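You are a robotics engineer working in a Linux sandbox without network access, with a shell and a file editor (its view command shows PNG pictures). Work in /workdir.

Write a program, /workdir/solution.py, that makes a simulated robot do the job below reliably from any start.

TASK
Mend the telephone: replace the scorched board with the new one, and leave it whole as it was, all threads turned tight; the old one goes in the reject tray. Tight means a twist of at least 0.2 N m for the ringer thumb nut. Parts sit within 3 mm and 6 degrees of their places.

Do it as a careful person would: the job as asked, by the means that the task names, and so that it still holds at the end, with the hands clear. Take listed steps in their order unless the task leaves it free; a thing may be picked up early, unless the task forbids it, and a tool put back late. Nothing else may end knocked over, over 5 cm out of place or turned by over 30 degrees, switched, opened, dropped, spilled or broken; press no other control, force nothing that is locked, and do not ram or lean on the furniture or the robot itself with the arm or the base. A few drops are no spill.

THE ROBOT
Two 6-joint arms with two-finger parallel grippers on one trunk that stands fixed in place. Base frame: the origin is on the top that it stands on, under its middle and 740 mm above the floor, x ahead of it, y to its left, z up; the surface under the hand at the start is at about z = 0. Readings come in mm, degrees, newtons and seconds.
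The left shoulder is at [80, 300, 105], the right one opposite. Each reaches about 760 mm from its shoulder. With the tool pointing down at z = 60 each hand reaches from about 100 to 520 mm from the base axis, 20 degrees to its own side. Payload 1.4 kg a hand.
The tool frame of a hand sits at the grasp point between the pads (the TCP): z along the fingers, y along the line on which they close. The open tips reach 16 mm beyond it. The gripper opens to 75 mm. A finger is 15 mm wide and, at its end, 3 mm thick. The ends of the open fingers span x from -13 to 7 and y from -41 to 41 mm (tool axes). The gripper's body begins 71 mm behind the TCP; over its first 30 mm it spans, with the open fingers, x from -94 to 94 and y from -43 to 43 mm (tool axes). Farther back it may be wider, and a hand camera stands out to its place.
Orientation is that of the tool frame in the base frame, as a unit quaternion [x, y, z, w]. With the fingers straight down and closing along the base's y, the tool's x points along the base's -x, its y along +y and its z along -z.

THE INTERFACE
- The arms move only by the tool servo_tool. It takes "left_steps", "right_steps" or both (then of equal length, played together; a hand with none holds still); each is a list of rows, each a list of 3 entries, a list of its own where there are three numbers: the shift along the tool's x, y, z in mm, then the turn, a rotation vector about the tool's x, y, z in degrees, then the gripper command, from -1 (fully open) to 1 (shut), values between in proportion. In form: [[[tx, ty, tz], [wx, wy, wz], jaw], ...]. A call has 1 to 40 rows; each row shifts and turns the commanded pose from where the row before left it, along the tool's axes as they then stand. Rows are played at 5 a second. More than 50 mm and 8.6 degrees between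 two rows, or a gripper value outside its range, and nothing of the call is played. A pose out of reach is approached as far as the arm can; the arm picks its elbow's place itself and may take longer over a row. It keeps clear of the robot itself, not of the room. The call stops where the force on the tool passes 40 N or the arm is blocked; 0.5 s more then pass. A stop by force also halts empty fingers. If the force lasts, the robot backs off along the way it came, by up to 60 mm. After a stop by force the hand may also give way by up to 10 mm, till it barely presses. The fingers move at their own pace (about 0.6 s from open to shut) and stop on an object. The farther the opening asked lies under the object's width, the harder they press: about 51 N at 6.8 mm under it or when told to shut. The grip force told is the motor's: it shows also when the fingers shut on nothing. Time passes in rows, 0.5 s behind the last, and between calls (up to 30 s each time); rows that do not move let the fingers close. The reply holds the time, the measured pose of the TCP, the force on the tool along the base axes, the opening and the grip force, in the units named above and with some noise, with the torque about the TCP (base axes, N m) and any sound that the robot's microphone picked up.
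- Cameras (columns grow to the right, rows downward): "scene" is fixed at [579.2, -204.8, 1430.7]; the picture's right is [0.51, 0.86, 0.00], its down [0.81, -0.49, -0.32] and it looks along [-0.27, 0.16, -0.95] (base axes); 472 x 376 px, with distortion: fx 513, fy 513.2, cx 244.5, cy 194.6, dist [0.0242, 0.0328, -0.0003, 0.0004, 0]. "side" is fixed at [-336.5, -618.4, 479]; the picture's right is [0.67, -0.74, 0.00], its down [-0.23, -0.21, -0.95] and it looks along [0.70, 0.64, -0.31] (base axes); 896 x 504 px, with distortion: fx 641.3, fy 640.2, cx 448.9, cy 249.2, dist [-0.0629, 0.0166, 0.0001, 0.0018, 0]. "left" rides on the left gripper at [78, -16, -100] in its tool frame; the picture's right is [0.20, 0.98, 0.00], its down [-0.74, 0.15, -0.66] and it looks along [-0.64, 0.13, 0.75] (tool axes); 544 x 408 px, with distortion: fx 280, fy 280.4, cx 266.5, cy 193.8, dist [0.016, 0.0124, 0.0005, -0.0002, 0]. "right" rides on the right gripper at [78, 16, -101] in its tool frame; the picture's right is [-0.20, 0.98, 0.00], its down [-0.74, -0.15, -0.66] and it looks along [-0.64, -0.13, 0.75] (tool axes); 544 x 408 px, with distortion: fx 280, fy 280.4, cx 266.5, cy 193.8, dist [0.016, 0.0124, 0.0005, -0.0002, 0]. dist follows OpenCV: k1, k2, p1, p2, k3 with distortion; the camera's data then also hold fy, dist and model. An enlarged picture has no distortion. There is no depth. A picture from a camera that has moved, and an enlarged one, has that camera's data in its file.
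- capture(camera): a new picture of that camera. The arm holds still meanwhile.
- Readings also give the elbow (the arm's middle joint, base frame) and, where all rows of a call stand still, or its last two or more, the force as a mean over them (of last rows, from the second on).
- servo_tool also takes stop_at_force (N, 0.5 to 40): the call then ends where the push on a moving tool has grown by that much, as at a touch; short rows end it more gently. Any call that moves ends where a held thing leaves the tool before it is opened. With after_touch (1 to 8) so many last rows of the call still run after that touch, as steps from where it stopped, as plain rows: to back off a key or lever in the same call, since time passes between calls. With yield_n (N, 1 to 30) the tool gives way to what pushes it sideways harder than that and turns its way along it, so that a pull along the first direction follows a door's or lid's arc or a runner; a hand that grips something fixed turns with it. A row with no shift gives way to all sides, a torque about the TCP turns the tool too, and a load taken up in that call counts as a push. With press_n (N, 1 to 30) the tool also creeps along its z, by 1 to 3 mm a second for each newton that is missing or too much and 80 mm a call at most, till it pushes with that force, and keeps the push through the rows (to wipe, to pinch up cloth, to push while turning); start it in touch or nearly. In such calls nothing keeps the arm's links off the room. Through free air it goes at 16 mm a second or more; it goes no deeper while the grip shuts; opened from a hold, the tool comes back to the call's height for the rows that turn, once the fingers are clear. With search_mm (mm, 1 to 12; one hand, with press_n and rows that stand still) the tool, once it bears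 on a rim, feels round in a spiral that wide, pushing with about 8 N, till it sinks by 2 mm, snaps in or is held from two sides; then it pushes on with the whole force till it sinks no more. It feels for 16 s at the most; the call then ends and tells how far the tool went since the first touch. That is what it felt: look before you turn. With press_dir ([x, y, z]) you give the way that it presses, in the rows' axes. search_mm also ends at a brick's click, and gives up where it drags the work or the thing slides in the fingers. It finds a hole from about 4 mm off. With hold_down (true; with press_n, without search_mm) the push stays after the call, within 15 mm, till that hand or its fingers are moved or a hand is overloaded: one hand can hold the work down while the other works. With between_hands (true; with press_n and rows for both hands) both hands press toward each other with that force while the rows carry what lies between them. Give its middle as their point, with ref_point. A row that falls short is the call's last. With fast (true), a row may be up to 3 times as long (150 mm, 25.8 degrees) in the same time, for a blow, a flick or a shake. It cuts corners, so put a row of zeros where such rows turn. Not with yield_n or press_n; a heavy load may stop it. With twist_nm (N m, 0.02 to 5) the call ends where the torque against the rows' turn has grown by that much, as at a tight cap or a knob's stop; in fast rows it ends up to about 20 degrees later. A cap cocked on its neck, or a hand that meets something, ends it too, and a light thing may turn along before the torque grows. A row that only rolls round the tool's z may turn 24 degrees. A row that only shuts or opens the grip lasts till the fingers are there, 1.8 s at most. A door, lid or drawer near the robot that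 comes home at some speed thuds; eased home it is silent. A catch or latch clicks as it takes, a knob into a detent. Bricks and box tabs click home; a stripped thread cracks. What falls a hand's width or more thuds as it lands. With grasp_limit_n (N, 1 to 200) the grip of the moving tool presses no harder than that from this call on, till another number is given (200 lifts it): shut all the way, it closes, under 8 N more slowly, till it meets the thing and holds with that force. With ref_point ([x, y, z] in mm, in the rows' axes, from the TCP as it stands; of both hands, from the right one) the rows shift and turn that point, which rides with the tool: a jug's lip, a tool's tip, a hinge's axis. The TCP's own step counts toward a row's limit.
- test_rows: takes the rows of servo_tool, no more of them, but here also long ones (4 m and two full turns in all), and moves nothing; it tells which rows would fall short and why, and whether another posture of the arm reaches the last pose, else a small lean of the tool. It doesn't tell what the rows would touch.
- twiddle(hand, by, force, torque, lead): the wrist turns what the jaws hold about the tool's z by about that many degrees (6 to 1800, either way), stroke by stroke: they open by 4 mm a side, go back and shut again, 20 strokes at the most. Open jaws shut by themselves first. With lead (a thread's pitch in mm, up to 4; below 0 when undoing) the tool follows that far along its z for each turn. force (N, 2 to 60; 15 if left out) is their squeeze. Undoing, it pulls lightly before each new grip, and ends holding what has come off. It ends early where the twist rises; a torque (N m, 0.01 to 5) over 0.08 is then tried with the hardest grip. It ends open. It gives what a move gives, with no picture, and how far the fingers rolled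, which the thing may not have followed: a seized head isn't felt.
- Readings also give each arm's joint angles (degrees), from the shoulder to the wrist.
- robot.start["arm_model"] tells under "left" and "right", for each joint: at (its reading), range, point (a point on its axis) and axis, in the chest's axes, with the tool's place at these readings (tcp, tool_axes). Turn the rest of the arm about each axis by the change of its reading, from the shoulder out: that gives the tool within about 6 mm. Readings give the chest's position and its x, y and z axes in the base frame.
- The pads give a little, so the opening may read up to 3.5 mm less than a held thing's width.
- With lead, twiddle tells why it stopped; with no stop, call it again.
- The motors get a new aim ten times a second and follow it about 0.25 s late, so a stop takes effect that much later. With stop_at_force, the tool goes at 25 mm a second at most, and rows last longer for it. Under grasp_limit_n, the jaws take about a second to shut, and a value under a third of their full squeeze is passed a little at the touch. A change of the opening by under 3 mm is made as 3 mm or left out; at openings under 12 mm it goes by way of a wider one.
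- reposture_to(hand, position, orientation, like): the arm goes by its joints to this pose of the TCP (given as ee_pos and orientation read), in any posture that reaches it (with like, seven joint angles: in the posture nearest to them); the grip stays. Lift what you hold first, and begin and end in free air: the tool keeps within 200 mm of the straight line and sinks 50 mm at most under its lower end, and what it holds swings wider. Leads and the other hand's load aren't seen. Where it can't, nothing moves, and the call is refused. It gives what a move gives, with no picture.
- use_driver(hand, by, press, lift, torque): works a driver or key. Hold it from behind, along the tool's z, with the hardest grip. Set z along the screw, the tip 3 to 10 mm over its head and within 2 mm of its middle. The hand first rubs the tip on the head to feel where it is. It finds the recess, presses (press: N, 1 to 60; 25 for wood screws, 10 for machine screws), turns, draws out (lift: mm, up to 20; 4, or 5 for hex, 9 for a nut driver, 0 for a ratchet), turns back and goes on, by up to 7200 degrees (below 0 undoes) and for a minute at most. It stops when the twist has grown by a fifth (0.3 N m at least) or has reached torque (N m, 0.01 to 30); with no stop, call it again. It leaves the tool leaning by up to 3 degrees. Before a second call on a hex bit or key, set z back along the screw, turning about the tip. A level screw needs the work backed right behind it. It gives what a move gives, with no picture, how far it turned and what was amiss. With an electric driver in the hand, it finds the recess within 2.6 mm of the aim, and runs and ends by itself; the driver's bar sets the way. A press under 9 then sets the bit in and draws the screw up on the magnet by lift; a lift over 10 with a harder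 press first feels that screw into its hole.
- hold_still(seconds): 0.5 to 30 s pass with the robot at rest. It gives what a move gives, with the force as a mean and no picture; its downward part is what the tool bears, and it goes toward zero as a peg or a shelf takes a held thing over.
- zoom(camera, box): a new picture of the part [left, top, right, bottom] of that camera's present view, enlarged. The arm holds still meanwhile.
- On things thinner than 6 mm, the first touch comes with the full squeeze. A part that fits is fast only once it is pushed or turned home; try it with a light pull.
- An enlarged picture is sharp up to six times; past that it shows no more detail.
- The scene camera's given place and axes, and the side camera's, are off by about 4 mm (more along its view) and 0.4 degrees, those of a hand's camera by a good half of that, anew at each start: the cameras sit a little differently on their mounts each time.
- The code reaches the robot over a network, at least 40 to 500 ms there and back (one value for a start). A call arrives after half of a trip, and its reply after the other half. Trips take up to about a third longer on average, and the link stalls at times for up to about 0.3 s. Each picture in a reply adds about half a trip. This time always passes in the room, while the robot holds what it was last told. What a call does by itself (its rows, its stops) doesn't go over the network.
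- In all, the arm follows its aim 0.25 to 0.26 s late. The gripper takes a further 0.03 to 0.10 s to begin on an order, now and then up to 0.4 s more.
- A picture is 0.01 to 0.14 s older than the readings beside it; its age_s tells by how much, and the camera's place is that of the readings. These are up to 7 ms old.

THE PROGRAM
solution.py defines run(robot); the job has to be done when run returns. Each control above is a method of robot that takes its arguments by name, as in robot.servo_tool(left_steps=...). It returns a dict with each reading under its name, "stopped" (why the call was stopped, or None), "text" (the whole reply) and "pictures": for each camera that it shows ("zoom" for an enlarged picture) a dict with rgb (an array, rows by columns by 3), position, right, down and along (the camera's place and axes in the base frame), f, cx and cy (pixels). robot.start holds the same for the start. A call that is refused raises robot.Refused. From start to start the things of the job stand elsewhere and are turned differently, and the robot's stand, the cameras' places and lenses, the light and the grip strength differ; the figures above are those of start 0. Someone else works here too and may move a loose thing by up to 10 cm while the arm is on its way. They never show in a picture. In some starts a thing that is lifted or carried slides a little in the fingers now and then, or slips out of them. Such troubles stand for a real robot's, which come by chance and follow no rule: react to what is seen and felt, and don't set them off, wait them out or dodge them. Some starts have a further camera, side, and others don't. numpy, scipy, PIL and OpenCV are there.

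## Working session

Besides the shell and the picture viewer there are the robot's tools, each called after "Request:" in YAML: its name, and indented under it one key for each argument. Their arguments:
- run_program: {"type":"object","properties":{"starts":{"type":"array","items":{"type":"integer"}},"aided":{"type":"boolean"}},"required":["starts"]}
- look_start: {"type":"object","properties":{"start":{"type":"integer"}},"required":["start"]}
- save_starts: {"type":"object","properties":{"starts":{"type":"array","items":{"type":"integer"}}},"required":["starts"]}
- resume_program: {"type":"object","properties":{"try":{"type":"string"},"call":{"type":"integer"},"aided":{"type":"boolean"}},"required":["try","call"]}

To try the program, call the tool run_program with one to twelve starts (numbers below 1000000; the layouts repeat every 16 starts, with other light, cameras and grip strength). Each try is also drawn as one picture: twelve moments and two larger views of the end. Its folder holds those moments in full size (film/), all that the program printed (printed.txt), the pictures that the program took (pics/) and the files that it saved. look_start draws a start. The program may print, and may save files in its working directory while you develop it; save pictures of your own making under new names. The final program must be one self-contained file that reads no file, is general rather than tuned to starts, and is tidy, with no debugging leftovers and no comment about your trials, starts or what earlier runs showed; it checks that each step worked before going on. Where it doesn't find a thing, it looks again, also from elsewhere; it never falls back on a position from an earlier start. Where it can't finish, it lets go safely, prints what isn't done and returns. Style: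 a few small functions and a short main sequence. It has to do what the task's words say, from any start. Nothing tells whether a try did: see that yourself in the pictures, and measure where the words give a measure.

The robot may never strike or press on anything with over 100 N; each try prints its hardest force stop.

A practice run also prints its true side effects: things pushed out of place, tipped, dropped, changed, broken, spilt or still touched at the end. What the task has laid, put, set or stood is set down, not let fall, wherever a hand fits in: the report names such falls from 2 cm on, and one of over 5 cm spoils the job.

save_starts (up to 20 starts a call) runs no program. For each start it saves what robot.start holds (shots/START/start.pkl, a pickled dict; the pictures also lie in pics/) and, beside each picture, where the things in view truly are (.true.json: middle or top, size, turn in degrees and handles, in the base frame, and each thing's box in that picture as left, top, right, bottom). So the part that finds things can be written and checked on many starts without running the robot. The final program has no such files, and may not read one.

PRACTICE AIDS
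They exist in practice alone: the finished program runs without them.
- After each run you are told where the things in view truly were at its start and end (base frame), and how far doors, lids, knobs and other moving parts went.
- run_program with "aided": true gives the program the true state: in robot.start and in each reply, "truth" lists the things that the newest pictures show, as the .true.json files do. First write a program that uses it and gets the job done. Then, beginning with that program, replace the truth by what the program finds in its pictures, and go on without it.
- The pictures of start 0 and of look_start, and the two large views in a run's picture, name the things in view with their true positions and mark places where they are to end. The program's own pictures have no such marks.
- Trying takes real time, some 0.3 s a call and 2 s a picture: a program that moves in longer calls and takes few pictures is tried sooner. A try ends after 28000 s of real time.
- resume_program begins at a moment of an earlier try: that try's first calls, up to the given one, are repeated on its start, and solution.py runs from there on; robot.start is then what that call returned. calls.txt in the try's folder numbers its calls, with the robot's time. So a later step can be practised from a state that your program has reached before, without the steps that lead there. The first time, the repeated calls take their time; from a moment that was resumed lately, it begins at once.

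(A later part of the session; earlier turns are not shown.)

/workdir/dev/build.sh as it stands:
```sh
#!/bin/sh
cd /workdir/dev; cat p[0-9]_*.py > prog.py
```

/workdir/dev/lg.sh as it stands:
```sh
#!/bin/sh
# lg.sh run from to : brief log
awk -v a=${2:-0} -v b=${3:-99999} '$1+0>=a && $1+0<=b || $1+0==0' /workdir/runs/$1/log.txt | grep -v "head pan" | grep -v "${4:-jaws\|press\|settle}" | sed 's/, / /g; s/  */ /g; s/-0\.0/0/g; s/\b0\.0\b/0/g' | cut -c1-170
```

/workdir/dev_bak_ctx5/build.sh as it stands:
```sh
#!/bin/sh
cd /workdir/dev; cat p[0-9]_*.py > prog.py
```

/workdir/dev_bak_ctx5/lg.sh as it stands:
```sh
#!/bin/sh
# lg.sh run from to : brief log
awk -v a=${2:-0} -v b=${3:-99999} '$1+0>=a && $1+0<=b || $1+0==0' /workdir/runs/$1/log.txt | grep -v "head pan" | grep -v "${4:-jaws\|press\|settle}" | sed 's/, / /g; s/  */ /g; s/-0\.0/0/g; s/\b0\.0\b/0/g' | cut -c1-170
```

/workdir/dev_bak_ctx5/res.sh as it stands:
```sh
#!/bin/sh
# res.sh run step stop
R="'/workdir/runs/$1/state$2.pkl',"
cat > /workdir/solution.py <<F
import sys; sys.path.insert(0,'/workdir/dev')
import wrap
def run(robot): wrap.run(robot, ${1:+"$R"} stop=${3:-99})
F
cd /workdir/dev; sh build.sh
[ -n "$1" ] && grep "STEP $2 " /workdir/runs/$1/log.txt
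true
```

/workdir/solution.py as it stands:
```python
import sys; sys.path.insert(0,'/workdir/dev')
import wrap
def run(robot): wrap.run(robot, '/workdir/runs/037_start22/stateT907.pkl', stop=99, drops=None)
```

```bash
cd /workdir; sh dev/lg.sh 040_start22 0 9999 "jaws\|press\|settle\|sights\|back_off" | cut -c1-150 | head -70
```

```text
 911 1754 ==== STEP 14 put_back handset real 2 cpu 1
 911 1754 find_again handset
 918 1768 identify handset 3 colour 0.73 edges 0.45 [378.0 -21.3 21.6 164.4 144.9] ('T' [7.0 2.7 -4.4] -16.0 142)
 918 1768 plan_places handset
 918 1768 spot handset 30.6 left width 56 goal [248.9 91.3 95.0] leans [27.9 22.0]
 918 1768 reach_for handset left tilt99
 918 1768 train base
 921 1784 look handset [0.44] [] moved [0.3 -0.2 0.1 0 0.6 1.0] arm [-0.1 -0.2 -0.1] T[5.4 -9.3 50.8 54.2] 142
 923 1786 look handset [0.39] [] moved [-0.3 0.9 0.8 -0.8 0.3 -0.2] arm [0.5 0.3 0.3] T[5.7 -8.1 50.8 -55.4] 142
 925 1788 look handset [0.39] [] moved [0.2 0 -0.1 -0.2 0.2 0] arm [0.3 0.1 0.1] T[5.5 -8.1 50.9 -55.6] 142
 931 1795 look handset [0.4] [] moved [0.5 0.1 -2.2 -1.4 0.3 0.2] arm [-0.4 -0.2 -0.1] T[4.0 -9.6 52.7 -57.6] 142
 931 1795 lift
 935 1800 held handset [0.46 0.45] slid [0 0 0.6 -0.3 -0.5 -0.1] o 54.4 T[5.1 -8.6 54.8 -57.8] 141
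 935 1800 carry
 936 1808 set_down
 937 1808 held handset [0.48 0.48] slid [0 0 0.4 -0.2 -0.4 -0.1] o 54.4 T[-5.2 -19.9 35.0 119.9] 94
 939 1812 touch_down -2.5
 941 1815 withdraw handset
 943 1819 find_again handset
 949 1832 identify handset 3 colour 0.61 edges 0.48 [270.2 34.8 20.6 20.9 177.5] ('T' [4.2 0.8 -3.4] -159.0 180)
 949 1832 plan_places handset
 949 1832 spot handset 34.3 left width 56 goal [259.5 134.1 95.0] leans [47.5 40.0]
 949 1832 reach_for handset left tilt99
 949 1832 train base
 951 1842 look handset [0.4] [] moved [0.7 0.2 2.2 -2.4 -0.4 0.6] arm [-0.1 -0.1 0] T[-4.9 0 42.1 7.6] 180
 953 1844 look handset [0.46] [] moved [0.8 -0.5 0.2 0.1 -0.1 0.1] arm [0.4 -0.4 -0.3] T[-5.7 -0.5 41.9 7.4] 180
 955 1846 look handset [0.47] [] moved [-0.1 0.4 -1.4 0.1 0.2 -0.1] arm [-0.1 0.1 0.2] T[-5.6 -0.2 43.3 7.3] 180
 962 1853 look handset [0.47] [] moved [0.6 -2.0 -1.3 0.4 0 0.3] arm [-0.2 0 0.3] T[-5.2 -2.7 44.4 6.6] 180
 962 1853 lift
 966 1859 held handset [0.43 0.44] slid [0 -0.2 -0.3 0.2 -0.3 0.3] o 55.1 T[-4.8 -1.4 46.3 -5.6] 179
 966 1859 carry
 967 1865 set_down
 968 1865 held handset [0.46 0.47] slid [0.3 0.1 0.2 0.3 -0.8 -0.1] o 55.1 T[1.8 26.2 29.5 -121.5] 92
 970 1870 touch_down -2.4
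 972 1872 withdraw handset
 974 1876 find_again handset
 980 1888 identify handset 3 colour 0.78 edges 0.5 [232.2 84.2 19.1 -32.8 179.7] ('T' [4.2 0.2 -4.9] -33.0 180)
 980 1888 plan_places handset
 980 1888 spot handset 33.5 left width 56 goal [179.2 138.6 95.0] leans [36.3 49.0]
 980 1888 reach_for handset left tilt99
 980 1888 train base
 982 1902 look handset [0.59] [] moved [-0.5 -1.4 -0.7 -0.4 0 -0.4] arm [0.2 -0.1 0.1] T[2.9 4.0 43.6 -0.2] 180
 984 1904 look handset [0.56] [] moved [-0.2 0.4 0.1 0 0 0.1] arm [-0.1 0 0] T[2.8 3.6 43.4 -0.1] 180
 986 1906 look handset [0.59] [] moved [-0.1 -0.6 0 0.1 0 -0.1] arm [0 0 0] T[2.7 4.1 43.4 0] 180
 990 1911 look handset [0.61] [] moved [-0.4 1.1 -1.2 0.1 1.0 0.2] arm [-0.1 -0.1 -0.1] T[1.7 3.9 44.7 1.5] 180
 990 1911 lift
 994 1917 held handset [0.53 0.53] slid [0 0 0.1 0.1 0 0] o 54.7 T[2.5 3.3 45.7 1.0] 179
 994 1917 carry
 995 1923 set_down
 996 1923 held handset [0.59 0.6] slid [-0.1 0 -0.2 0.1 0.7 0] o 54.7 T[-4.6 -24.3 30.3 0.2] 94
 998 1927 touch_down -3.2
1000 1930 withdraw handset
1002 1934 find_again handset
1008 1945 identify handset 3 colour 0.88 edges 0.44 [197.0 76.2 20.4 15.3 179.3] ('T' [5.0 1.2 -3.6] -165.0 180)
1008 1945 PRINT handset: the handset is out of reach
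1011 1954 plan_places handset
1011 1954 spot handset 34.6 left width 56 goal [269.3 132.3 95.0] leans [45.6 40.0]
1011 1954 reach_for handset left tilt99
1011 1954 train base
1013 1963 look handset [0.39] [] moved [-0.6 -0.2 2.7 -3.3 -0.7 1.0] arm [-0.1 0.1 0] T[-4.4 -0.3 41.5 6.2] 180
1015 1965 look handset [0.51] [] moved [0.2 0 0 -0.2 0 -0.2] arm [0 0 0] T[-4.6 -0.2 41.4 6.5] 180
1017 1968 look handset [0.46] [] moved [0.4 -0.3 -1.8 0.3 -0.1 0.3] arm [0.1 -0.1 0.1] T[-5.0 -0.7 43.2 6.0] 180
1020 1972 look handset [0.42] [] moved [-0.7 -0.6 -0.5 0.5 -0.2 0.8] arm [0 0.1 0.1] T[-4.3 -1.3 43.7 5.3] 180
1020 1972 lift
1024 1977 held handset [0.51 0.53] slid [0.6 -0.3 0.5 0.4 -0.6 0] o 55.1 T[-6.0 -0.2 44.3 4.2] 180
1024 1977 carry
1025 1983 set_down
1026 1983 held handset [0.46 0.45] slid [-0.3 0 0.1 0.2 0.2 0] o 55.1 T[2.1 26.1 33.6 120.6] 93
1029 1989 touch_down -4.2
1031 1991 withdraw handset
```

```bash
cd /workdir; sh dev/lg.sh 040_start22 1031 9999 "jaws\|press\|settle\|sights\|back_off\|look\|train\|carry\|lift\|find_again" | cut -c1-150 | head -50
```

```text
1031 1991 withdraw handset
1039 2007 identify handset 3 colour 0.92 edges 0.44 [266.4 103.7 23.3 -17.0 116.2] ('T' [3.4 0.7 -0.7] -17.0 113)
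1039 2007 plan_places handset
1039 2007 spot handset 20.3 left width 21.5 goal [273.1 133.4 36.0] leans [27.4 54.5]
1039 2007 reach_for handset left tilt99
1054 2035 held handset [0.34 0.32] slid [-0.1 -0.1 -0.3 -0.2 0 -0.1] o 20.7 T[4.5 25.4 43.3 0.8] 115
1055 2040 set_down
1056 2040 held handset [0.36 0.37] slid [0.7 0 -0.5 -0.1 0.2 0] o 20.7 T[6.8 14.6 16.5 1.7] 40
1059 2047 touch_down -6.1
1061 2049 withdraw handset
1069 2064 identify handset 3 colour 0.47 edges 0.42 [276.0 43.5 18.1 -171.8 109.9] ('T' [4.0 -0.5 -5.9] 6.0 113)
1069 2064 plan_places handset
1069 2064 spot handset 18.8 left width 56 goal [295.8 91.6 36.0] leans [38.1 36.0]
1069 2064 reach_for handset left tilt99
1083 2090 held handset [0.43 0.42] slid [0.5 -0.2 -0.3 0.1 0.2 0] o 55.1 T[5.0 -24.3 40.9 -102.2] 112
1084 2096 set_down
1085 2096 held handset [0.41 0.41] slid [-0.2 -0.3 -0.1 0.2 0.6 0.1] o 55.1 T[-3.0 -17.0 12.1 170.1] 38
1088 2103 touch_down -5.6
1090 2105 withdraw handset
1098 2121 identify handset 3 colour 0.74 edges 0.48 [289.4 79.4 21.8 -11.1 1.4] ('T' [4.4 0.4 -2.2] 169.0 0)
1098 2121 reach_for handset left tilt30
1111 2145 held handset [0.33 0.34] slid [0 0 -0.3 0.1 0.5 0] o 33.7 T[-6.3 -2.8 -0.4 179.0] 0
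1111 2145 lower_onto_base
1111 2145 approach
1113 2151 held handset [0.38 0.4] slid [0.5 0 -0.2 -0.2 -0.5 0] o 33.7 T[-5.7 -2.9 1.9 179.7] 3
1115 2156 line_up
1116 2156 held handset [0.43 0.43] slid [0.1 0.1 0.2 -0.1 -0.1 0.1] o 33.7 T[-6.7 -4.7 3.2 179.6] 4
1118 2158 held handset [0.42 0.42] slid [0.4 0 -0.5 0.1 0.1 0] o 33.7 T[-6.4 -4.4 2.7 179.4] 4
1124 2167 touch_down 1.1
1125 2167 held handset [0.45 0.46] slid [-0.6 0 0.5 0 0 -0.2] o 33.7 T[-5.9 -1.7 3.6 179.1] 4
1125 2167 misfit [2.6 0.3 3.8]
1125 2167 line_up
1126 2167 held handset [0.47 0.47] slid [-0.3 0.1 0.3 0.2 0 -0.1] o 33.7 T[-5.5 -1.8 3.7 179.1] 4
1134 2174 held handset [0.45 0.47] slid [-0.1 0 0 0.1 0 0] o 33.7 T[-5.4 -3.3 2.1 179.3] 4
1137 2176 held handset [0.46 0.46] slid [0 0 0 0 0 -0.1] o 33.7 T[-5.6 -4.6 3.9 179.2] 4
1140 2178 held handset [0.45 0.47] slid [0 0 0 0 0 0] o 33.7 T[-5.9 -3.6 2.7 179.3] 4
1142 2180 withdraw handset
1144 2184 inspect handset
1146 2188 misfit [1.4 0.2 0.2]
1146 2188 leave
1150 2197 DONE
1150 2197 real 362 cpu 67 MB 189
```

```bash
cd /workdir && ls && wc -l dev/p*.py && cat dev/res.sh
```

```text
dev
dev_bak_ctx5
pics
runs
shots
solution.py
start0
   406 dev/p1_vision.py
   124 dev/p2_models.py
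   224 dev/p3_arm.py
   171 dev/p4_bench.py
   318 dev/p5_plan.py
   635 dev/p6_skills.py
  1878 dev/prog.py
  3756 total
#!/bin/sh
# [DROPS="dict(steps=..)"] res.sh run step stop
R="'/workdir/runs/$1/state$2.pkl',"
cat > /workdir/solution.py <<F
import sys; sys.path.insert(0,'/workdir/dev')
import wrap
def run(robot): wrap.run(robot, ${1:+"$R"} stop=${3:-99}, drops=${DROPS:-None})
F
cd /workdir/dev; sh build.sh
[ -n "$1" ] && grep "STEP $2 " /workdir/runs/$1/log.txt
true
```

```bash
cd /workdir && cat dev/p6_skills.py
```

```text
# ---------------------------------------------------------------- looking with a hand's camera

def around(bench, arm, but):
    """All that may hide something from the hand's camera, as (shape, pose)."""
    held = [(SHAPES[arm.held], arm.load())] if arm.held and arm.held not in but else []
    return bench.shapes((*but, "tray", "pad")) + [arm.fingers()] + held


def recognise(view, shape, expected, cov, others):
    """The pose of a thing at rest that may have been moved from where it is expected, or None."""
    still = fit(view, shape, expected, cov, others, reaches=(5, 3, 3))
    sure_still = support(view, shape, still, others)
    loose, size, M = cov + spread((10, 10, 0), (0, 0, 6)), (shape.high - shape.low)[:2].min(), still[0]
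    if still[2] < 0.42 or sure_still < 2:
        far = scan(view, shape, expected, 130, range(-60, 61, 10), min(11, size / 5), others, 250)[1]
        starts = [expected, scan(view, shape, expected, 30, range(-10, 11, 5), 3, others)[1], scan(view, shape, far, 12, range(-6, 7, 3), 2, others)[1]]
        starts += [home_in(view, shape, near, loose, others) for near in (expected, far)]
        matches = [fit(view, shape, start, loose, others, reaches=(12, 8, 5, 3)) for start in starts]
        M = max(matches, key=lambda match: match[2] * support(view, shape, (match[0], None, 0.3), others))[0]
    moved = best_fit(view, shape, level(M, expected[2, 3]), loose, others, M @ frame(hops(4, 7)))
    sure_moved = support(view, shape, moved, others)
    if max(sure_still, sure_moved) > 1:
        return (still if sure_still > max(1, 0.9 * sure_moved) else moved)[0]
    return None


def look(bench, arm, name, view=None, just_seen=False):
    """Find a thing at rest, by the whole pile that it lies in, and learn the arm's errors from it. Gives the thing's pose."""
    view, root, pile = view or arm.view(), bench.root(name), bench.pile(name)
    shape, others = joined(pile), around(bench, arm, pile)
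    doubt = (5, 5, 5, 3, 3, 3) if root in bench.askew else (10, 10, 0, 0, 0, 4)
    if not arm.mark or arm.mark[0] != root:
        arm.watch(root, bench.footing(name), doubt)
    expected, cov, J = arm.expect()
    if root in bench.askew:
        rough = max((fit(view, shape, expected, cov, others, reaches=(reach, 6, 3)) for reach in (4, 10, 16)), key=lambda match: match[2])[0]
    else:
        rough = expected if just_seen else recognise(view, shape, expected, cov, others)
    if rough is None:
        raise Lost(root)
    if root in NUTS and root not in bench.askew:
        rough = rough @ spin(2, yaw_of(expected) - yaw_of(rough))
    off = change(expected, rough)
    if off @ np.linalg.solve(cov + spread(1, 0.3), off) > 30:
        if root in bench.askew or root == "new board" and arm.trained and has_moved(expected, rough, 25, 15):
            raise Lost(root)
        arm.watch(root, level(rough, 0), doubt)
        expected, cov, J = arm.expect()
    found, found_cov, edges = fit(view, shape, expected, cov, others, rough, (4, 3))
    if edges < 0.2 and just_seen:
        return bench.poses[name]
    if edges < 0.2:
        raise Lost(root)
    M = arm.learn(expected, cov, J, found, found_cov)
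    view.pose = arm.pose() @ arm.mount
    bench.shift(name, M)
    return M @ pile[name]


def see_held(bench, arm, view):
    """Find how the thing in the hand sits between the fingers now, searching more widely if it has slid."""
    shape, M, pads, fingers = SHAPES[arm.held], arm.load(), inv(arm.in_hand) @ frame(PAD), [arm.fingers()]
    firm = spread((1.5, 0.7, 1.5), (1, 2, 1), pads)
    match = max((fit(view, shape, M, firm, fingers, reaches=reaches) for reaches in ((4, 3), (12, 6, 3))), key=lambda match: match[2])
    if match[2] < 0.8 * arm.likeness or has_moved(M, match[0], 3, 3):
        slides = [M @ pads @ motion((x, 0, z, 0, turn, 0)) @ inv(pads) for x, z, turn in product((-8, -4, 0, 4, 8), (-4, 0, 4, 8), range(-18, 19, 6))]
        match = best_fit(view, shape, M, spread((6, 0.7, 6), (1.5, 10, 1.5), pads), fingers, [match[0], *slides])
    arm.in_hand, arm.likeness = inv(arm.pose()) @ match[0], match[2]


def look_with_load(bench, arm, name, just_seen=False):
    view = arm.view()
    see_held(bench, arm, view)
    return look(bench, arm, name, view, just_seen)


def sight(bench, arm, q, name, alone):
    """How many points of the edges of a thing, or its pile, the camera would see in this posture, along x or y, whichever are fewer."""
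    then, view, pile = copy(arm), copy(arm.last_view), bench.pile(name)
    then.q, view.pose, pile = q, arm.pose(q) @ arm.mount, {name: pile[name]} if alone else pile
    return abs(outline(view, joined(pile), bench.footing(name), around(bench, then, pile))[1][:, :2]).sum(0).min()


def find_vantage(bench, arm, name, near, alone=False):
    """Take the hand to a place near this pose, as far to one side as its camera needs to see a thing well."""
    aside = bench.chance.uniform((-300, -300, 0, -90), (300, 300, 120, 90), (1500, 4)) * np.linspace(0, 1, 1500)[:, None] ** 0.4
    q = arm.posture(frame(near[:3, 3] + aside[:, :3], aside[:, 3]) @ frame(-near[:3, 3]) @ near)
    q = q[leeway(q) > 3]
    q = q[bench.room(arm, q, arm.cargo()) > 15]
    if not len(q):
        raise Trouble(f"the {name} is out of reach")
    q = q[::len(q) // 120 + 1]
    cost = norm((q - np.nan_to_num(arm.posture(near))) * (1, 1, 1, 1, 1, 0.4), axis=1) / 7
    travel(bench, arm, q[np.argmax([min(sight(bench, arm, one, name, alone), 70) for one in q] - cost)])


def look_past_load(bench, arm, name, goal):
    """Carry the thing in the hand toward a goal, and look from there at the thing named."""
    find_vantage(bench, arm, name, hover(arm, arm.held, goal, inv(arm.in_hand)))
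    look_with_load(bench, arm, name)


def look_round(bench, arm, name, count, near=200, far=330):
    """Take the hand to several places, each unlike the others, from which its camera sees a thing; pause at each."""
    postures, been = viewpoints(bench, arm, name, near, far), []
    for _ in range(min(count, len(postures))):
        novelty = np.min([norm(postures - q, axis=1) for q in been], axis=0, initial=80) if been else 0
        travel(bench, arm, postures[(novelty - norm(postures - arm.q, axis=1) / 10).argmax()])
        been.append(arm.q)
        yield arm.view()


def train(bench, arm, name):
    """Before an arm's first use, learn its errors by looking at one thing from several sides; the looks have to agree."""
    if not arm.trained:
        arm.errors, arm.doubt = 0 * DOUBT, np.diag(DOUBT ** 2)
        arm.find_fingers()
        arm.watch(name, bench.footing(name), (3, 3, 0, 0, 0, 1.2))
        mark = arm.mark
        for view in look_round(bench, arm, name, 3):
            look(bench, arm, name, view)
            if arm.mark is not mark:
                raise Lost(name)
        arm.trained = True


def check_way_round(bench, arm, name):
    """A board looks much the same from afar when turned end for end; tell which it is by the last picture."""
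    M, others = bench.poses[name], around(bench, arm, [name])
    as_thought, turned = (best_fit(arm.last_view, SHAPES[name], N, spread(2, 1), others, [N])[2] for N in (M, M @ spin(2, 180)))
    if turned > as_thought:
        bench.poses[name], arm.mark = M @ spin(2, 180), None
        raise Trouble(f"the {name} lies the other way round")


def come_down(bench, name, M):
    """Suppose a thing at this pose to have dropped straight down, onto whatever is there."""
    tops = [N[2, 3] + shape.high[2] for shape, N in bench.shapes([name, "leaflet"]) if (abs(put(inv(N), M[:3, 3])) < shape.high)[:2].all()]
    bench.poses[name] = level(M, min(max(tops, default=0), max(M[2, 3], 0)))


def gather(bench, arm, name, shape):
    """Evidence of a stray from three sides. The things round it may have been knocked, so they are looked at again."""
    if not arm.held:
        arm.jaws = WIDEST
    for view in look_round(bench, arm, name, 3, 220, 360):
        for other in {bench.root(n) for n, M in bench.poses.items() if norm((M - bench.poses[name])[:2, 3]) < 250} - {name, "leaflet", *bench.askew}:
            pile = bench.pile(other)
            M, _, edges = fit(view, joined(pile), bench.footing(other), spread((4, 4, 1), (0.5, 0.5, 2)), around(bench, arm, (*pile, name)))
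            if edges > 0.3:
                bench.shift(other, M)
        yield Evidence(view, shape, bench.shapes(bench.pile(name)) + around(bench, arm, bench.poses))


def identify(bench, shape, ways, evidence, near):
    """Search several views for a shape that lies round a point, more or less in one of these ways. Gives how sure the match is, and its pose."""
    def rate(M, poses, step):
        return sum(one.rate(M, poses, step * size / 60) for one in evidence)

    def judged(M):
        M, _, edges = fit_views([(one.view, one.known) for one in evidence], shape, M, loose, M, (10, 6, 4, 3))
        colour = rate(M, M[None], 3)[0] / size ** 2 / len(evidence)
        return (colour + 0.1) * edges, M, colour, edges

    size, found = min(np.prod(shape.high - shape.low) ** (1 / 3), 90), []
    across, loose = np.arange(-150, 150, size / 5), spread(size / 8, 12, frame(shape.middle))
    shifts = np.stack(np.meshgrid(across, across, np.arange(0, 110, size / 4)), -1).reshape(-1, 3)
    shifts = frame(shifts[norm(shifts[:, :2], axis=1) < 150])
    for way, yaw in product(ways, range(0, 360, 20)):
        M = spin(2, yaw) @ way
        M = frame((near - put(M, shape.middle)) * (1, 1, 0)) @ M
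        score = rate(M, shifts @ M, 9)
        found.append((score.max(), shifts[score.argmax()] @ M))
    matches = [judged(climb(rate, M, loose, (7, 6, 5, 5, 4, 4, 3, 3))) for _, M in sorted(found, key=lambda match: -match[0])[:12]]
    for draw in bench.chance.multivariate_normal(np.zeros(6), loose, 30):
        matches.append(judged(max(matches, key=lambda match: match[0])[1] @ motion(draw * (0.5, 0.5, 0.5, 1, 1, 1))))
    return max(matches, key=lambda match: match[0])


def guess_from_above(bench, name, pile, centre, radius):
    """Put a stray where the scene camera shows something most like it."""
    for arm in bench.arms:
        go_home(bench, arm)
    view = bench.overview()
    for shape, M in bench.shapes((*pile, "tray", "pad")):
        view.cover(put(M, shape.points), 0)
    shapes = [joined({n: way @ M for n, M in pile.items()}) for way in rests(name)[:2]]
    M = max((search(view, shape, [centre], radius, []) for shape in shapes), key=lambda match: match[0])[1]
    bench.askew.discard(name)
    bench.shift(name, M)


def find_again(bench, name):
    """Search for a thing that has been moved or has fallen: with a hand's camera, round where it was or where the scene camera has it."""
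    pile, last, evidence = bench.pile(name) if name == "base" else {name: np.eye(4)}, level(bench.poses[name], 0), []
    shape = joined(pile)
    for radius in (0, 0, 250, 0, 600, 0):
        arm = min(bench.arms, key=lambda arm: norm((arm.foot - bench.poses[name])[:2, 3]) + 250 * (not arm.trained) + 400 * bool(arm.held))
        if radius or not arm.trained:
            guess_from_above(bench, name, pile, last, radius or 150)
        if not arm.trained:
            return
        evidence = evidence[-3 * (not radius):] * (not radius) + list(gather(bench, arm, name, shape))
        if evidence:
            _, M, colour, edges = identify(bench, shape, rests(name), evidence, bench.poses[name][:3, 3])
            if name in NUTS:
                M = M @ spin(2, np.degrees(np.arctan2(-M[2, 1], -M[2, 0])))
            if name in SEATS:
                bench.askew.add(name)
            bench.shift(name, M)
            if edges > 0.27 and colour > 0.15:
                return
    raise Trouble(f"the {name} can't be found")


# ---------------------------------------------------------------- taking and putting

def reach_for(bench, name, grip):
    """Bring the open fingers round a thing, by eye."""
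    arm, planned = grip.arm, bench.poses[name]
    train(bench, arm, "base" if name in bench.askew else bench.root(name))
    arm.jaws = grip.wide
    find_vantage(bench, arm, name, hover(arm, name, planned, grip.hand))
    look(bench, arm, name)
    if name == "new board":
        check_way_round(bench, arm, name)
    for _ in range(3):
        M = bench.poses[name]
        if has_moved(planned, M, 40, 12):
            raise Trouble(f"the {name} has been moved")
        travel(bench, arm, arm.posture(hover(arm, name, M, grip.hand)))
        if not has_moved(M, look(bench, arm, name), 5, 3):
            break
    planned = bench.poses[name]
    arm.glide(planned @ drawn_back(grip, NEAR + 6))
    M = look(bench, arm, name)
    if has_moved(planned, M, 12, 8):
        raise Trouble(f"the {name} has been moved")
    if has_moved(arm.pose(), M @ drawn_back(grip, NEAR + 6), 2.5, 2):
        arm.settle(M @ drawn_back(grip, NEAR + 4), 1.5)
    arm.glide(M @ grip.hand, 8)
    if has_moved(arm.pose(), M @ grip.hand, 5, 3):
        arm.relax()
        raise Trouble(f"the fingers met something on the way to the {name}")
    arm.settle(M @ grip.hand, 1)


def shut_on(arm, name, width):
    arm.open_to(0)
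    arm.mark = None
    if not width - 5 < arm.opening < width + 2.5:
        raise Trouble(f"the fingers missed the {name}")


def take(bench, name, grip, M):
    """Note that the shut fingers hold a thing, which is at this pose."""
    arm = grip.arm
    arm.held, arm.grip, arm.in_hand, arm.likeness = name, grip, inv(arm.pose()) @ M, 0
    del bench.poses[name]
    bench.seated.discard(name)
    bench.askew.discard(name)


def lift(bench, arm):
    M = arm.load()
    arm.glide(raised(arm.pose(), NEAR), 6, False)
    arm.settle(hover(arm, arm.held, M, inv(arm.in_hand)), 3)
    see_held(bench, arm, arm.view())


def pick(bench, name, grip):
    if not bench.holder(name):
        reach_for(bench, name, grip)
        shut_on(grip.arm, name, grip.width)
        take(bench, name, grip, look(bench, grip.arm, name))
        lift(bench, grip.arm)


def carry(bench, arm, goal):
    travel(bench, arm, arm.posture(hover(arm, arm.held, goal, inv(arm.in_hand))))


def touch_down(arm, M):
    """Lower the thing in the hand toward a pose till something holds it up. Gives how far above that pose it stopped."""
    for depth in (8, 14, 20):
        arm.glide(raised(M, -depth) @ inv(arm.in_hand), 6, False)
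        above = arm.pose()[2, 3] - (M @ inv(arm.in_hand))[2, 3]
        if above + depth > 4:
            return above
    raise Trouble(f"nothing holds the {arm.held} up")


def release(bench, arm, floor):
    """Open the fingers round a thing that stands by itself."""
    arm.relax()
    bench.poses[arm.held] = level(arm.load(), floor)
    arm.held = arm.mark = None
    arm.open_to(arm.grip.wide)


def withdraw(bench, arm, name):
    M, hand = bench.poses[name], inv(bench.poses[name]) @ arm.pose()
    arm.glide(M @ drawn_back(arm.grip._replace(hand=hand), NEAR + 6 * (arm.grip.tilt == ODD)), 8)
    arm.glide(hover(arm, name, M, hand))


def set_down(bench, arm, goal):
    """Stand the thing in the hand on the table or in the tray."""
    name = arm.held
    see_held(bench, arm, arm.view())
    arm.settle(raised(goal, 14) @ inv(arm.in_hand), 2.5)
    if touch_down(arm, goal) > 13:
        bench.headroom[cells(name, goal, 0)] = 0
        raise Trouble(f"something is in the way of the {name}")
    release(bench, arm, goal[2, 3] if lean_of(goal) < 1 else 0)
    withdraw(bench, arm, name)
    if lean_of(goal) < 1:
        look(bench, arm, name)
    else:
        find_again(bench, name)


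# ---------------------------------------------------------------- seating parts

def approach(bench, arm, offset):
    """Bring the part in the hand near this pose in the base's frame."""
    look_past_load(bench, arm, "base", bench.seat(arm.held) @ spin(2, yaw_of(offset)))
    carry(bench, arm, bench.seat(arm.held) @ spin(2, yaw_of(offset)))
    arm.glide(bench.poses["base"] @ raised(offset, 2) @ inv(arm.in_hand), 10)


def line_up(bench, arm, offset):
    """Bring the part in the hand from near by to this pose in the base's frame, by eye. Gives the base's pose."""
    for _ in range(4):
        base = look_with_load(bench, arm, "base", just_seen=True)
        if is_at(arm.load(), base @ offset, 0.9):
            break
        arm.settle(base @ offset @ inv(arm.in_hand), 0.6)
    return base


def misfit(name, M, seat):
    """How far a part is off its seat: sideways, in turn, and upward at its highest corner."""
    offset, shape = inv(seat) @ M, SHAPES[name]
    return norm(offset[:2, 3]), abs(yaw_of(offset)), put(offset, shape.hull * (1, 1, 0))[:, 2].max()


def hops(step, count):
    """Sideways shifts on a honeycomb, from its middle outward."""
    shifts = np.array([(i + j / 2, j * 0.866, 0) for i, j in product(range(-3, 4), repeat=2)]) * step
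    return shifts[np.argsort(norm(shifts, axis=1), kind="stable")][:count]


def lower_onto_base(bench, arm, aim):
    """Lower the part in the hand onto its seat in short stages, a little to one side after another if it stays up."""
    name = arm.held
    for shift in hops(1.6, 7):
        offset = frame(aim + shift)
        approach(bench, arm, raised(offset, NEAR))
        base = line_up(bench, arm, raised(offset, NEAR))
        for height in (14.5, 11, 6):
            arm.settle(base @ raised(offset, height) @ inv(arm.in_hand), 0.7)
            if arm.load()[2, 3] > (base @ offset)[2, 3] + height + 2.5:
                break
        above = touch_down(arm, base @ offset)
        see_held(bench, arm, arm.view())
        up = misfit(name, arm.load(), base @ frame(SEATS[name]))[2]
        if up < (6 if name in ("housing", "handset") else 4) or name == "housing" and "snap" in arm.heard:
            return above
        arm.mark = None
        lift(bench, arm)
    raise Trouble(f"the {name} doesn't go onto its seat")


def inspect(bench, arm, name):
    """How far a part that has been let go on the base is off its seat; the handset is looked at from where both its ends show."""
    if name == "handset":
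        find_vantage(bench, arm, name, arm.pose(), alone=True)
    view = arm.view()
    base, M = look(bench, arm, "base", view), bench.poses[name]
    rest = {n: offset for n, offset in bench.pile(name).items() if n != name}
    base = fit(view, joined(rest), base, spread((2, 2, 0.3), (0.1, 0.1, 1)), around(bench, arm, rest), reaches=(4, 3))[0]
    M = best_fit(view, SHAPES[name], M, spread((4, 4, 1.5), (1, 1, 3)), around(bench, arm, [name]), M @ frame(hops(3, 7)))[0]
    bench.poses[name] = bench.poses["base"] @ inv(base) @ M
    return misfit(name, bench.poses[name], bench.seat(name))


def fetch(bench, name):
    """Get a thing into a hand and over its goal, putting it down on the way if no single grip will do."""
    for _ in range(3):
        if needs_regrip(bench, name):
            put_aside(bench, name)
    move = choose_grip(bench, name, *goals_of(bench, name))
    if not move.grip:
        raise Trouble(f"the {name} is out of reach")
    pick(bench, name, move.grip)
    return move


def snap_on(bench, name):
    """Seat the housing and press it down till it is heard to snap; after that it can't be lifted off again."""
    if name in bench.seated:
        return
    arm = fetch(bench, name).grip.arm
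    arm.heard = ""
    lower_onto_base(bench, arm, SEATS[name])
    for force in (8, 14, 20, 26, 32):
        if "snap" not in arm.heard:
            arm.press(force)
    arm.press(arm.push + 3)
    arm.press(arm.push / 2)
    if "snap" not in arm.heard:
        raise Trouble(f"the {name} doesn't snap home")
    release(bench, arm, SEATS[name][2])
    bench.shift("base", bench.poses[name])
    bench.seated.add(name)
    withdraw(bench, arm, name)


def put_back(bench, name):
    """Seat a part. Nothing but the eye guides the handset, so the aim for it is corrected by where it comes to lie."""
    aim = np.array(SEATS[name], float)
    for _ in range(4):
        arm = fetch(bench, name).grip.arm
        above = lower_onto_base(bench, arm, aim)
        if name == "handset":
            line_up(bench, arm, raised(frame(aim), above + 1.5))
        release(bench, arm, SEATS[name][2])
        bench.seated.add(name)
        withdraw(bench, arm, name)
        sideways, turn, up = inspect(bench, arm, name)
        if sideways < (2 if name == "handset" else 3) and turn < 4 and up < 3:
            bench.poses[name] = level(bench.poses[name], SEATS[name][2])
            return
        if name == "handset" and sideways < 8:
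            aim[:2] -= 0.6 * change(bench.seat(name), bench.poses[name])[:2]
    raise Trouble(f"the {name} is off its seat")


# ---------------------------------------------------------------- the nuts

def nut_height(bench, arm, name):
    """Look at the telephone and at a nut on its stud. Gives how far the nut is above its seat."""
    view = arm.view()
    nut = look(bench, arm, name, view)
    M = fit(view, SHAPES[name], nut, spread((0.4, 0.4, 2), 0.3), around(bench, arm, [name]), reaches=(6, 3, 3))[0]
    bench.poses[name] = raised(bench.poses[name], M[2, 3] - nut[2, 3])
    return bench.poses[name][2, 3] - SEATS[name][2]


def round_nut(bench, name, sweep, last):
    """The postures that take the hand round a nut to this heading in the telephone's frame."""
    middle = (sweep.low + sweep.high) / 2
    now = (yaw_of(inv(bench.poses[name]) @ sweep.arm.pose()) - middle) % 360 - 180 + middle
    path = sweep.arm.posture(bench.poses[name] @ spin(2, np.linspace(now, last, 20)) @ hand_at(NUT_HEAD, 0, sweep.tilt))
    if leeway(path).min() < 0:
        raise Trouble(f"the way round the {name} is out of reach")
    return path


def stroke(bench, name, sweep, last, **limits):
    """Turn the gripped nut, pressing on it so that the telephone stays put. Gives how far it went if the twist stopped it, else None."""
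    arm, path, before = sweep.arm, round_nut(bench, name, sweep, last), sweep.arm.pose()
    arm.press(10)
    stopped = arm.play(paced(np.vstack([arm.goal, path]), 35), False, **limits)
    arm.relax()
    if stopped and "torque" not in stopped:
        raise Trouble(f"the turning of the {name} was stopped: {stopped}")
    return norm(change(before, arm.pose())[3:]) if stopped else None


def regrip(bench, name, sweep, heading):
    """Let go of a nut, go round it and grip it at this heading."""
    arm = sweep.arm
    arm.open_to(NUT_WIDE)
    arm.mark = None
    look(bench, arm, name)
    arm.follow(round_nut(bench, name, sweep, heading))
    nut_height(bench, arm, name)
    arm.settle(bench.poses[name] @ hand_at(NUT_HEAD, heading, sweep.tilt), 1.3)
    shut_on(arm, name, NUT_WIDTH)


def take_hold(bench, name, grip, heading):
    grip.arm.grip = grip
    reach_for(bench, name, grip._replace(hand=hand_at(NUT_HEAD, heading, grip.tilt)))
    shut_on(grip.arm, name, grip.width)


def unscrew(bench, name, grip):
    """Turn a nut till it comes off, and lift it."""
    arm, sweep = grip.arm, choose_sweep(bench, name, grip.arm, grip.tilt)
    take_hold(bench, name, grip, sweep.low)
    for done in np.arange(1, 80) * (sweep.high - sweep.low) / 360:
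        stroke(bench, name, sweep, sweep.high)
        if done > 12:
            break
        if bench.poses[name][2, 3] - SEATS[name][2] > 5 or done > 6.4:
            gripped = arm.pose()
            arm.glide(raised(gripped, 9), 4, False)
            if arm.pose()[2, 3] - gripped[2, 3] > 6:
                take(bench, name, grip, arm.pose() @ inv(gripped) @ bench.poses[name])
                return lift(bench, arm)
            arm.glide(gripped, 4, False)
        regrip(bench, name, sweep, sweep.low)
    raise Trouble(f"the {name} doesn't come off")


def start_nut(bench, arm, yaw):
    """Lower the nut in the hand over its stud: it is on where it sinks below the height at which its rim rests on the stud."""
    name = arm.held
    seat = frame(SEATS[name], yaw)
    approach(bench, arm, raised(seat, 14))
    base, rim = line_up(bench, arm, raised(seat, 12)), None
    for shift in [np.array([3.8, 0, 0]), *hops(1.6, 19)]:
        M = base @ seat @ frame(shift)
        arm.settle(raised(M, 12) @ inv(arm.in_hand), 0.6)
        height = touch_down(arm, raised(M, 7))
        if height < (rim or -9) - 1.6:
            return
        rim = max(rim or -9, height)
        arm.glide(raised(M, 12) @ inv(arm.in_hand), 8)
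    raise Trouble(f"the {name} doesn't find its stud")


def screw_on(bench, name):
    """Start a nut on its stud, or take hold of it if it is there, and turn it till a new grip moves it no farther."""
    if name in bench.seated:
        grip = min(usable(bench, name, STEEP), key=lambda way: way[0])[1]
        arm, sweep = grip.arm, choose_sweep(bench, name, grip.arm, grip.tilt)
        take_hold(bench, name, grip, sweep.high)
    else:
        grip = fetch(bench, name).grip
        arm, sweep = grip.arm, choose_sweep(bench, name, grip.arm, grip.tilt)
        start_nut(bench, arm, sweep.high - yaw_of(inv(arm.in_hand)) - 180)
        arm.held, bench.poses[name] = None, raised(bench.seat(name), 6)
        bench.seated.add(name)
    stopped_before = False
    for _ in range(int(10 * 360 / (sweep.high - sweep.low))):
        went = stroke(bench, name, sweep, sweep.low, twist_nm=0.3)
        if stopped_before and went is not None and went < 30:
            arm.open_to(grip.wide)
            if nut_height(bench, arm, name) > 1.5:
                break
            bench.poses[name] = bench.seat(name)
            return withdraw(bench, arm, name)
        stopped_before = went is not None
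        regrip(bench, name, sweep, sweep.high)
    raise Trouble(f"the {name} doesn't go tight on its seat")


# ---------------------------------------------------------------- the job

def put_aside(bench, name):
    grip = way_aside(bench, name).grip
    if name in NUTS and name in bench.seated:
        unscrew(bench, name, grip)
    pick(bench, name, grip)
    goal = way_aside(bench, name).goal
    carry(bench, grip.arm, goal)
    set_down(bench, grip.arm, goal)


def bring_near(bench, name):
    plan_places(bench, name)
    if name in bench.places:
        put_aside(bench, name)


def reject(bench, name):
    _, grip, goal = fetch(bench, name)
    offset = inv(bench.poses["tray"]) @ goal
    look_past_load(bench, grip.arm, "tray", goal)
    carry(bench, grip.arm, bench.poses["tray"] @ offset)
    set_down(bench, grip.arm, bench.poses["tray"] @ offset)


STEPS = [(bring_near, "new board"), *((put_aside, name) for name in TAKEN_OFF[:-1]), (reject, "scorched board"), (put_back, "new board"),
         (put_back, "ringer"), (screw_on, NUTS[0]), (screw_on, NUTS[1]), (put_back, "keypad"), (snap_on, "housing"), (put_back, "handset")]


def back_off(bench, arm):
    """Stop pushing, let go of anything but a load, and rise clear."""
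    arm.relax()
    if arm.held and arm.opening < arm.grip.width - 8:
        come_down(bench, arm.held, arm.load())
        bench.strays.add(arm.held)
        arm.held = None
    if not arm.held and arm.jaws == 0:
        arm.open_to(min(arm.opening + 14, WIDEST))
    rising = arm.posture(raised(arm.pose(), np.arange(10, min(200 - arm.pose()[2, 3], 65), 10)))
    arm.mark, rising = None, rising[np.cumprod(leeway(rising) > 1) > 0]
    if len(rising):
        arm.follow(rising, 10)


def attempt(bench, step, name):
    """Do a step; after trouble get clear, find what has gone astray, and do it again."""
    for tries in range(6):
        try:
            for arm in bench.arms if tries else ():
                back_off(bench, arm)
            for stray in sorted(bench.strays):
                find_again(bench, stray)
                bench.strays.remove(stray)
            return step(bench, name)
        except (Trouble, bench.robot.Refused) as trouble:
            bench.strays |= {trouble.name} if isinstance(trouble, Lost) else set()
            print(f"{name}: {trouble}")
    raise Trouble(f"gave up on the {name}")


def leave(bench):
    """Stand whatever is still in a hand on the table, and take the hands away."""
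    for arm in bench.arms:
        try:
            if arm.held:
                attempt(bench, put_aside, arm.held)
            back_off(bench, arm)
            go_home(bench, arm)
        except (Trouble, bench.robot.Refused) as trouble:
            print(f"the {arm.side} hand isn't clear: {trouble}")


def run(robot):
    bench, left_to_do = Bench(robot), list(STEPS)
    try:
        survey(bench)
        for step, name in STEPS:
            attempt(bench, step, name)
            left_to_do.pop(0)
    except (Trouble, robot.Refused) as trouble:
        print(f"{trouble}; not done:", ", ".join(f"{step.__name__.replace('_', ' ')} ({name})" for step, name in left_to_do))
    if bench.headroom is not None:
        leave(bench)
```

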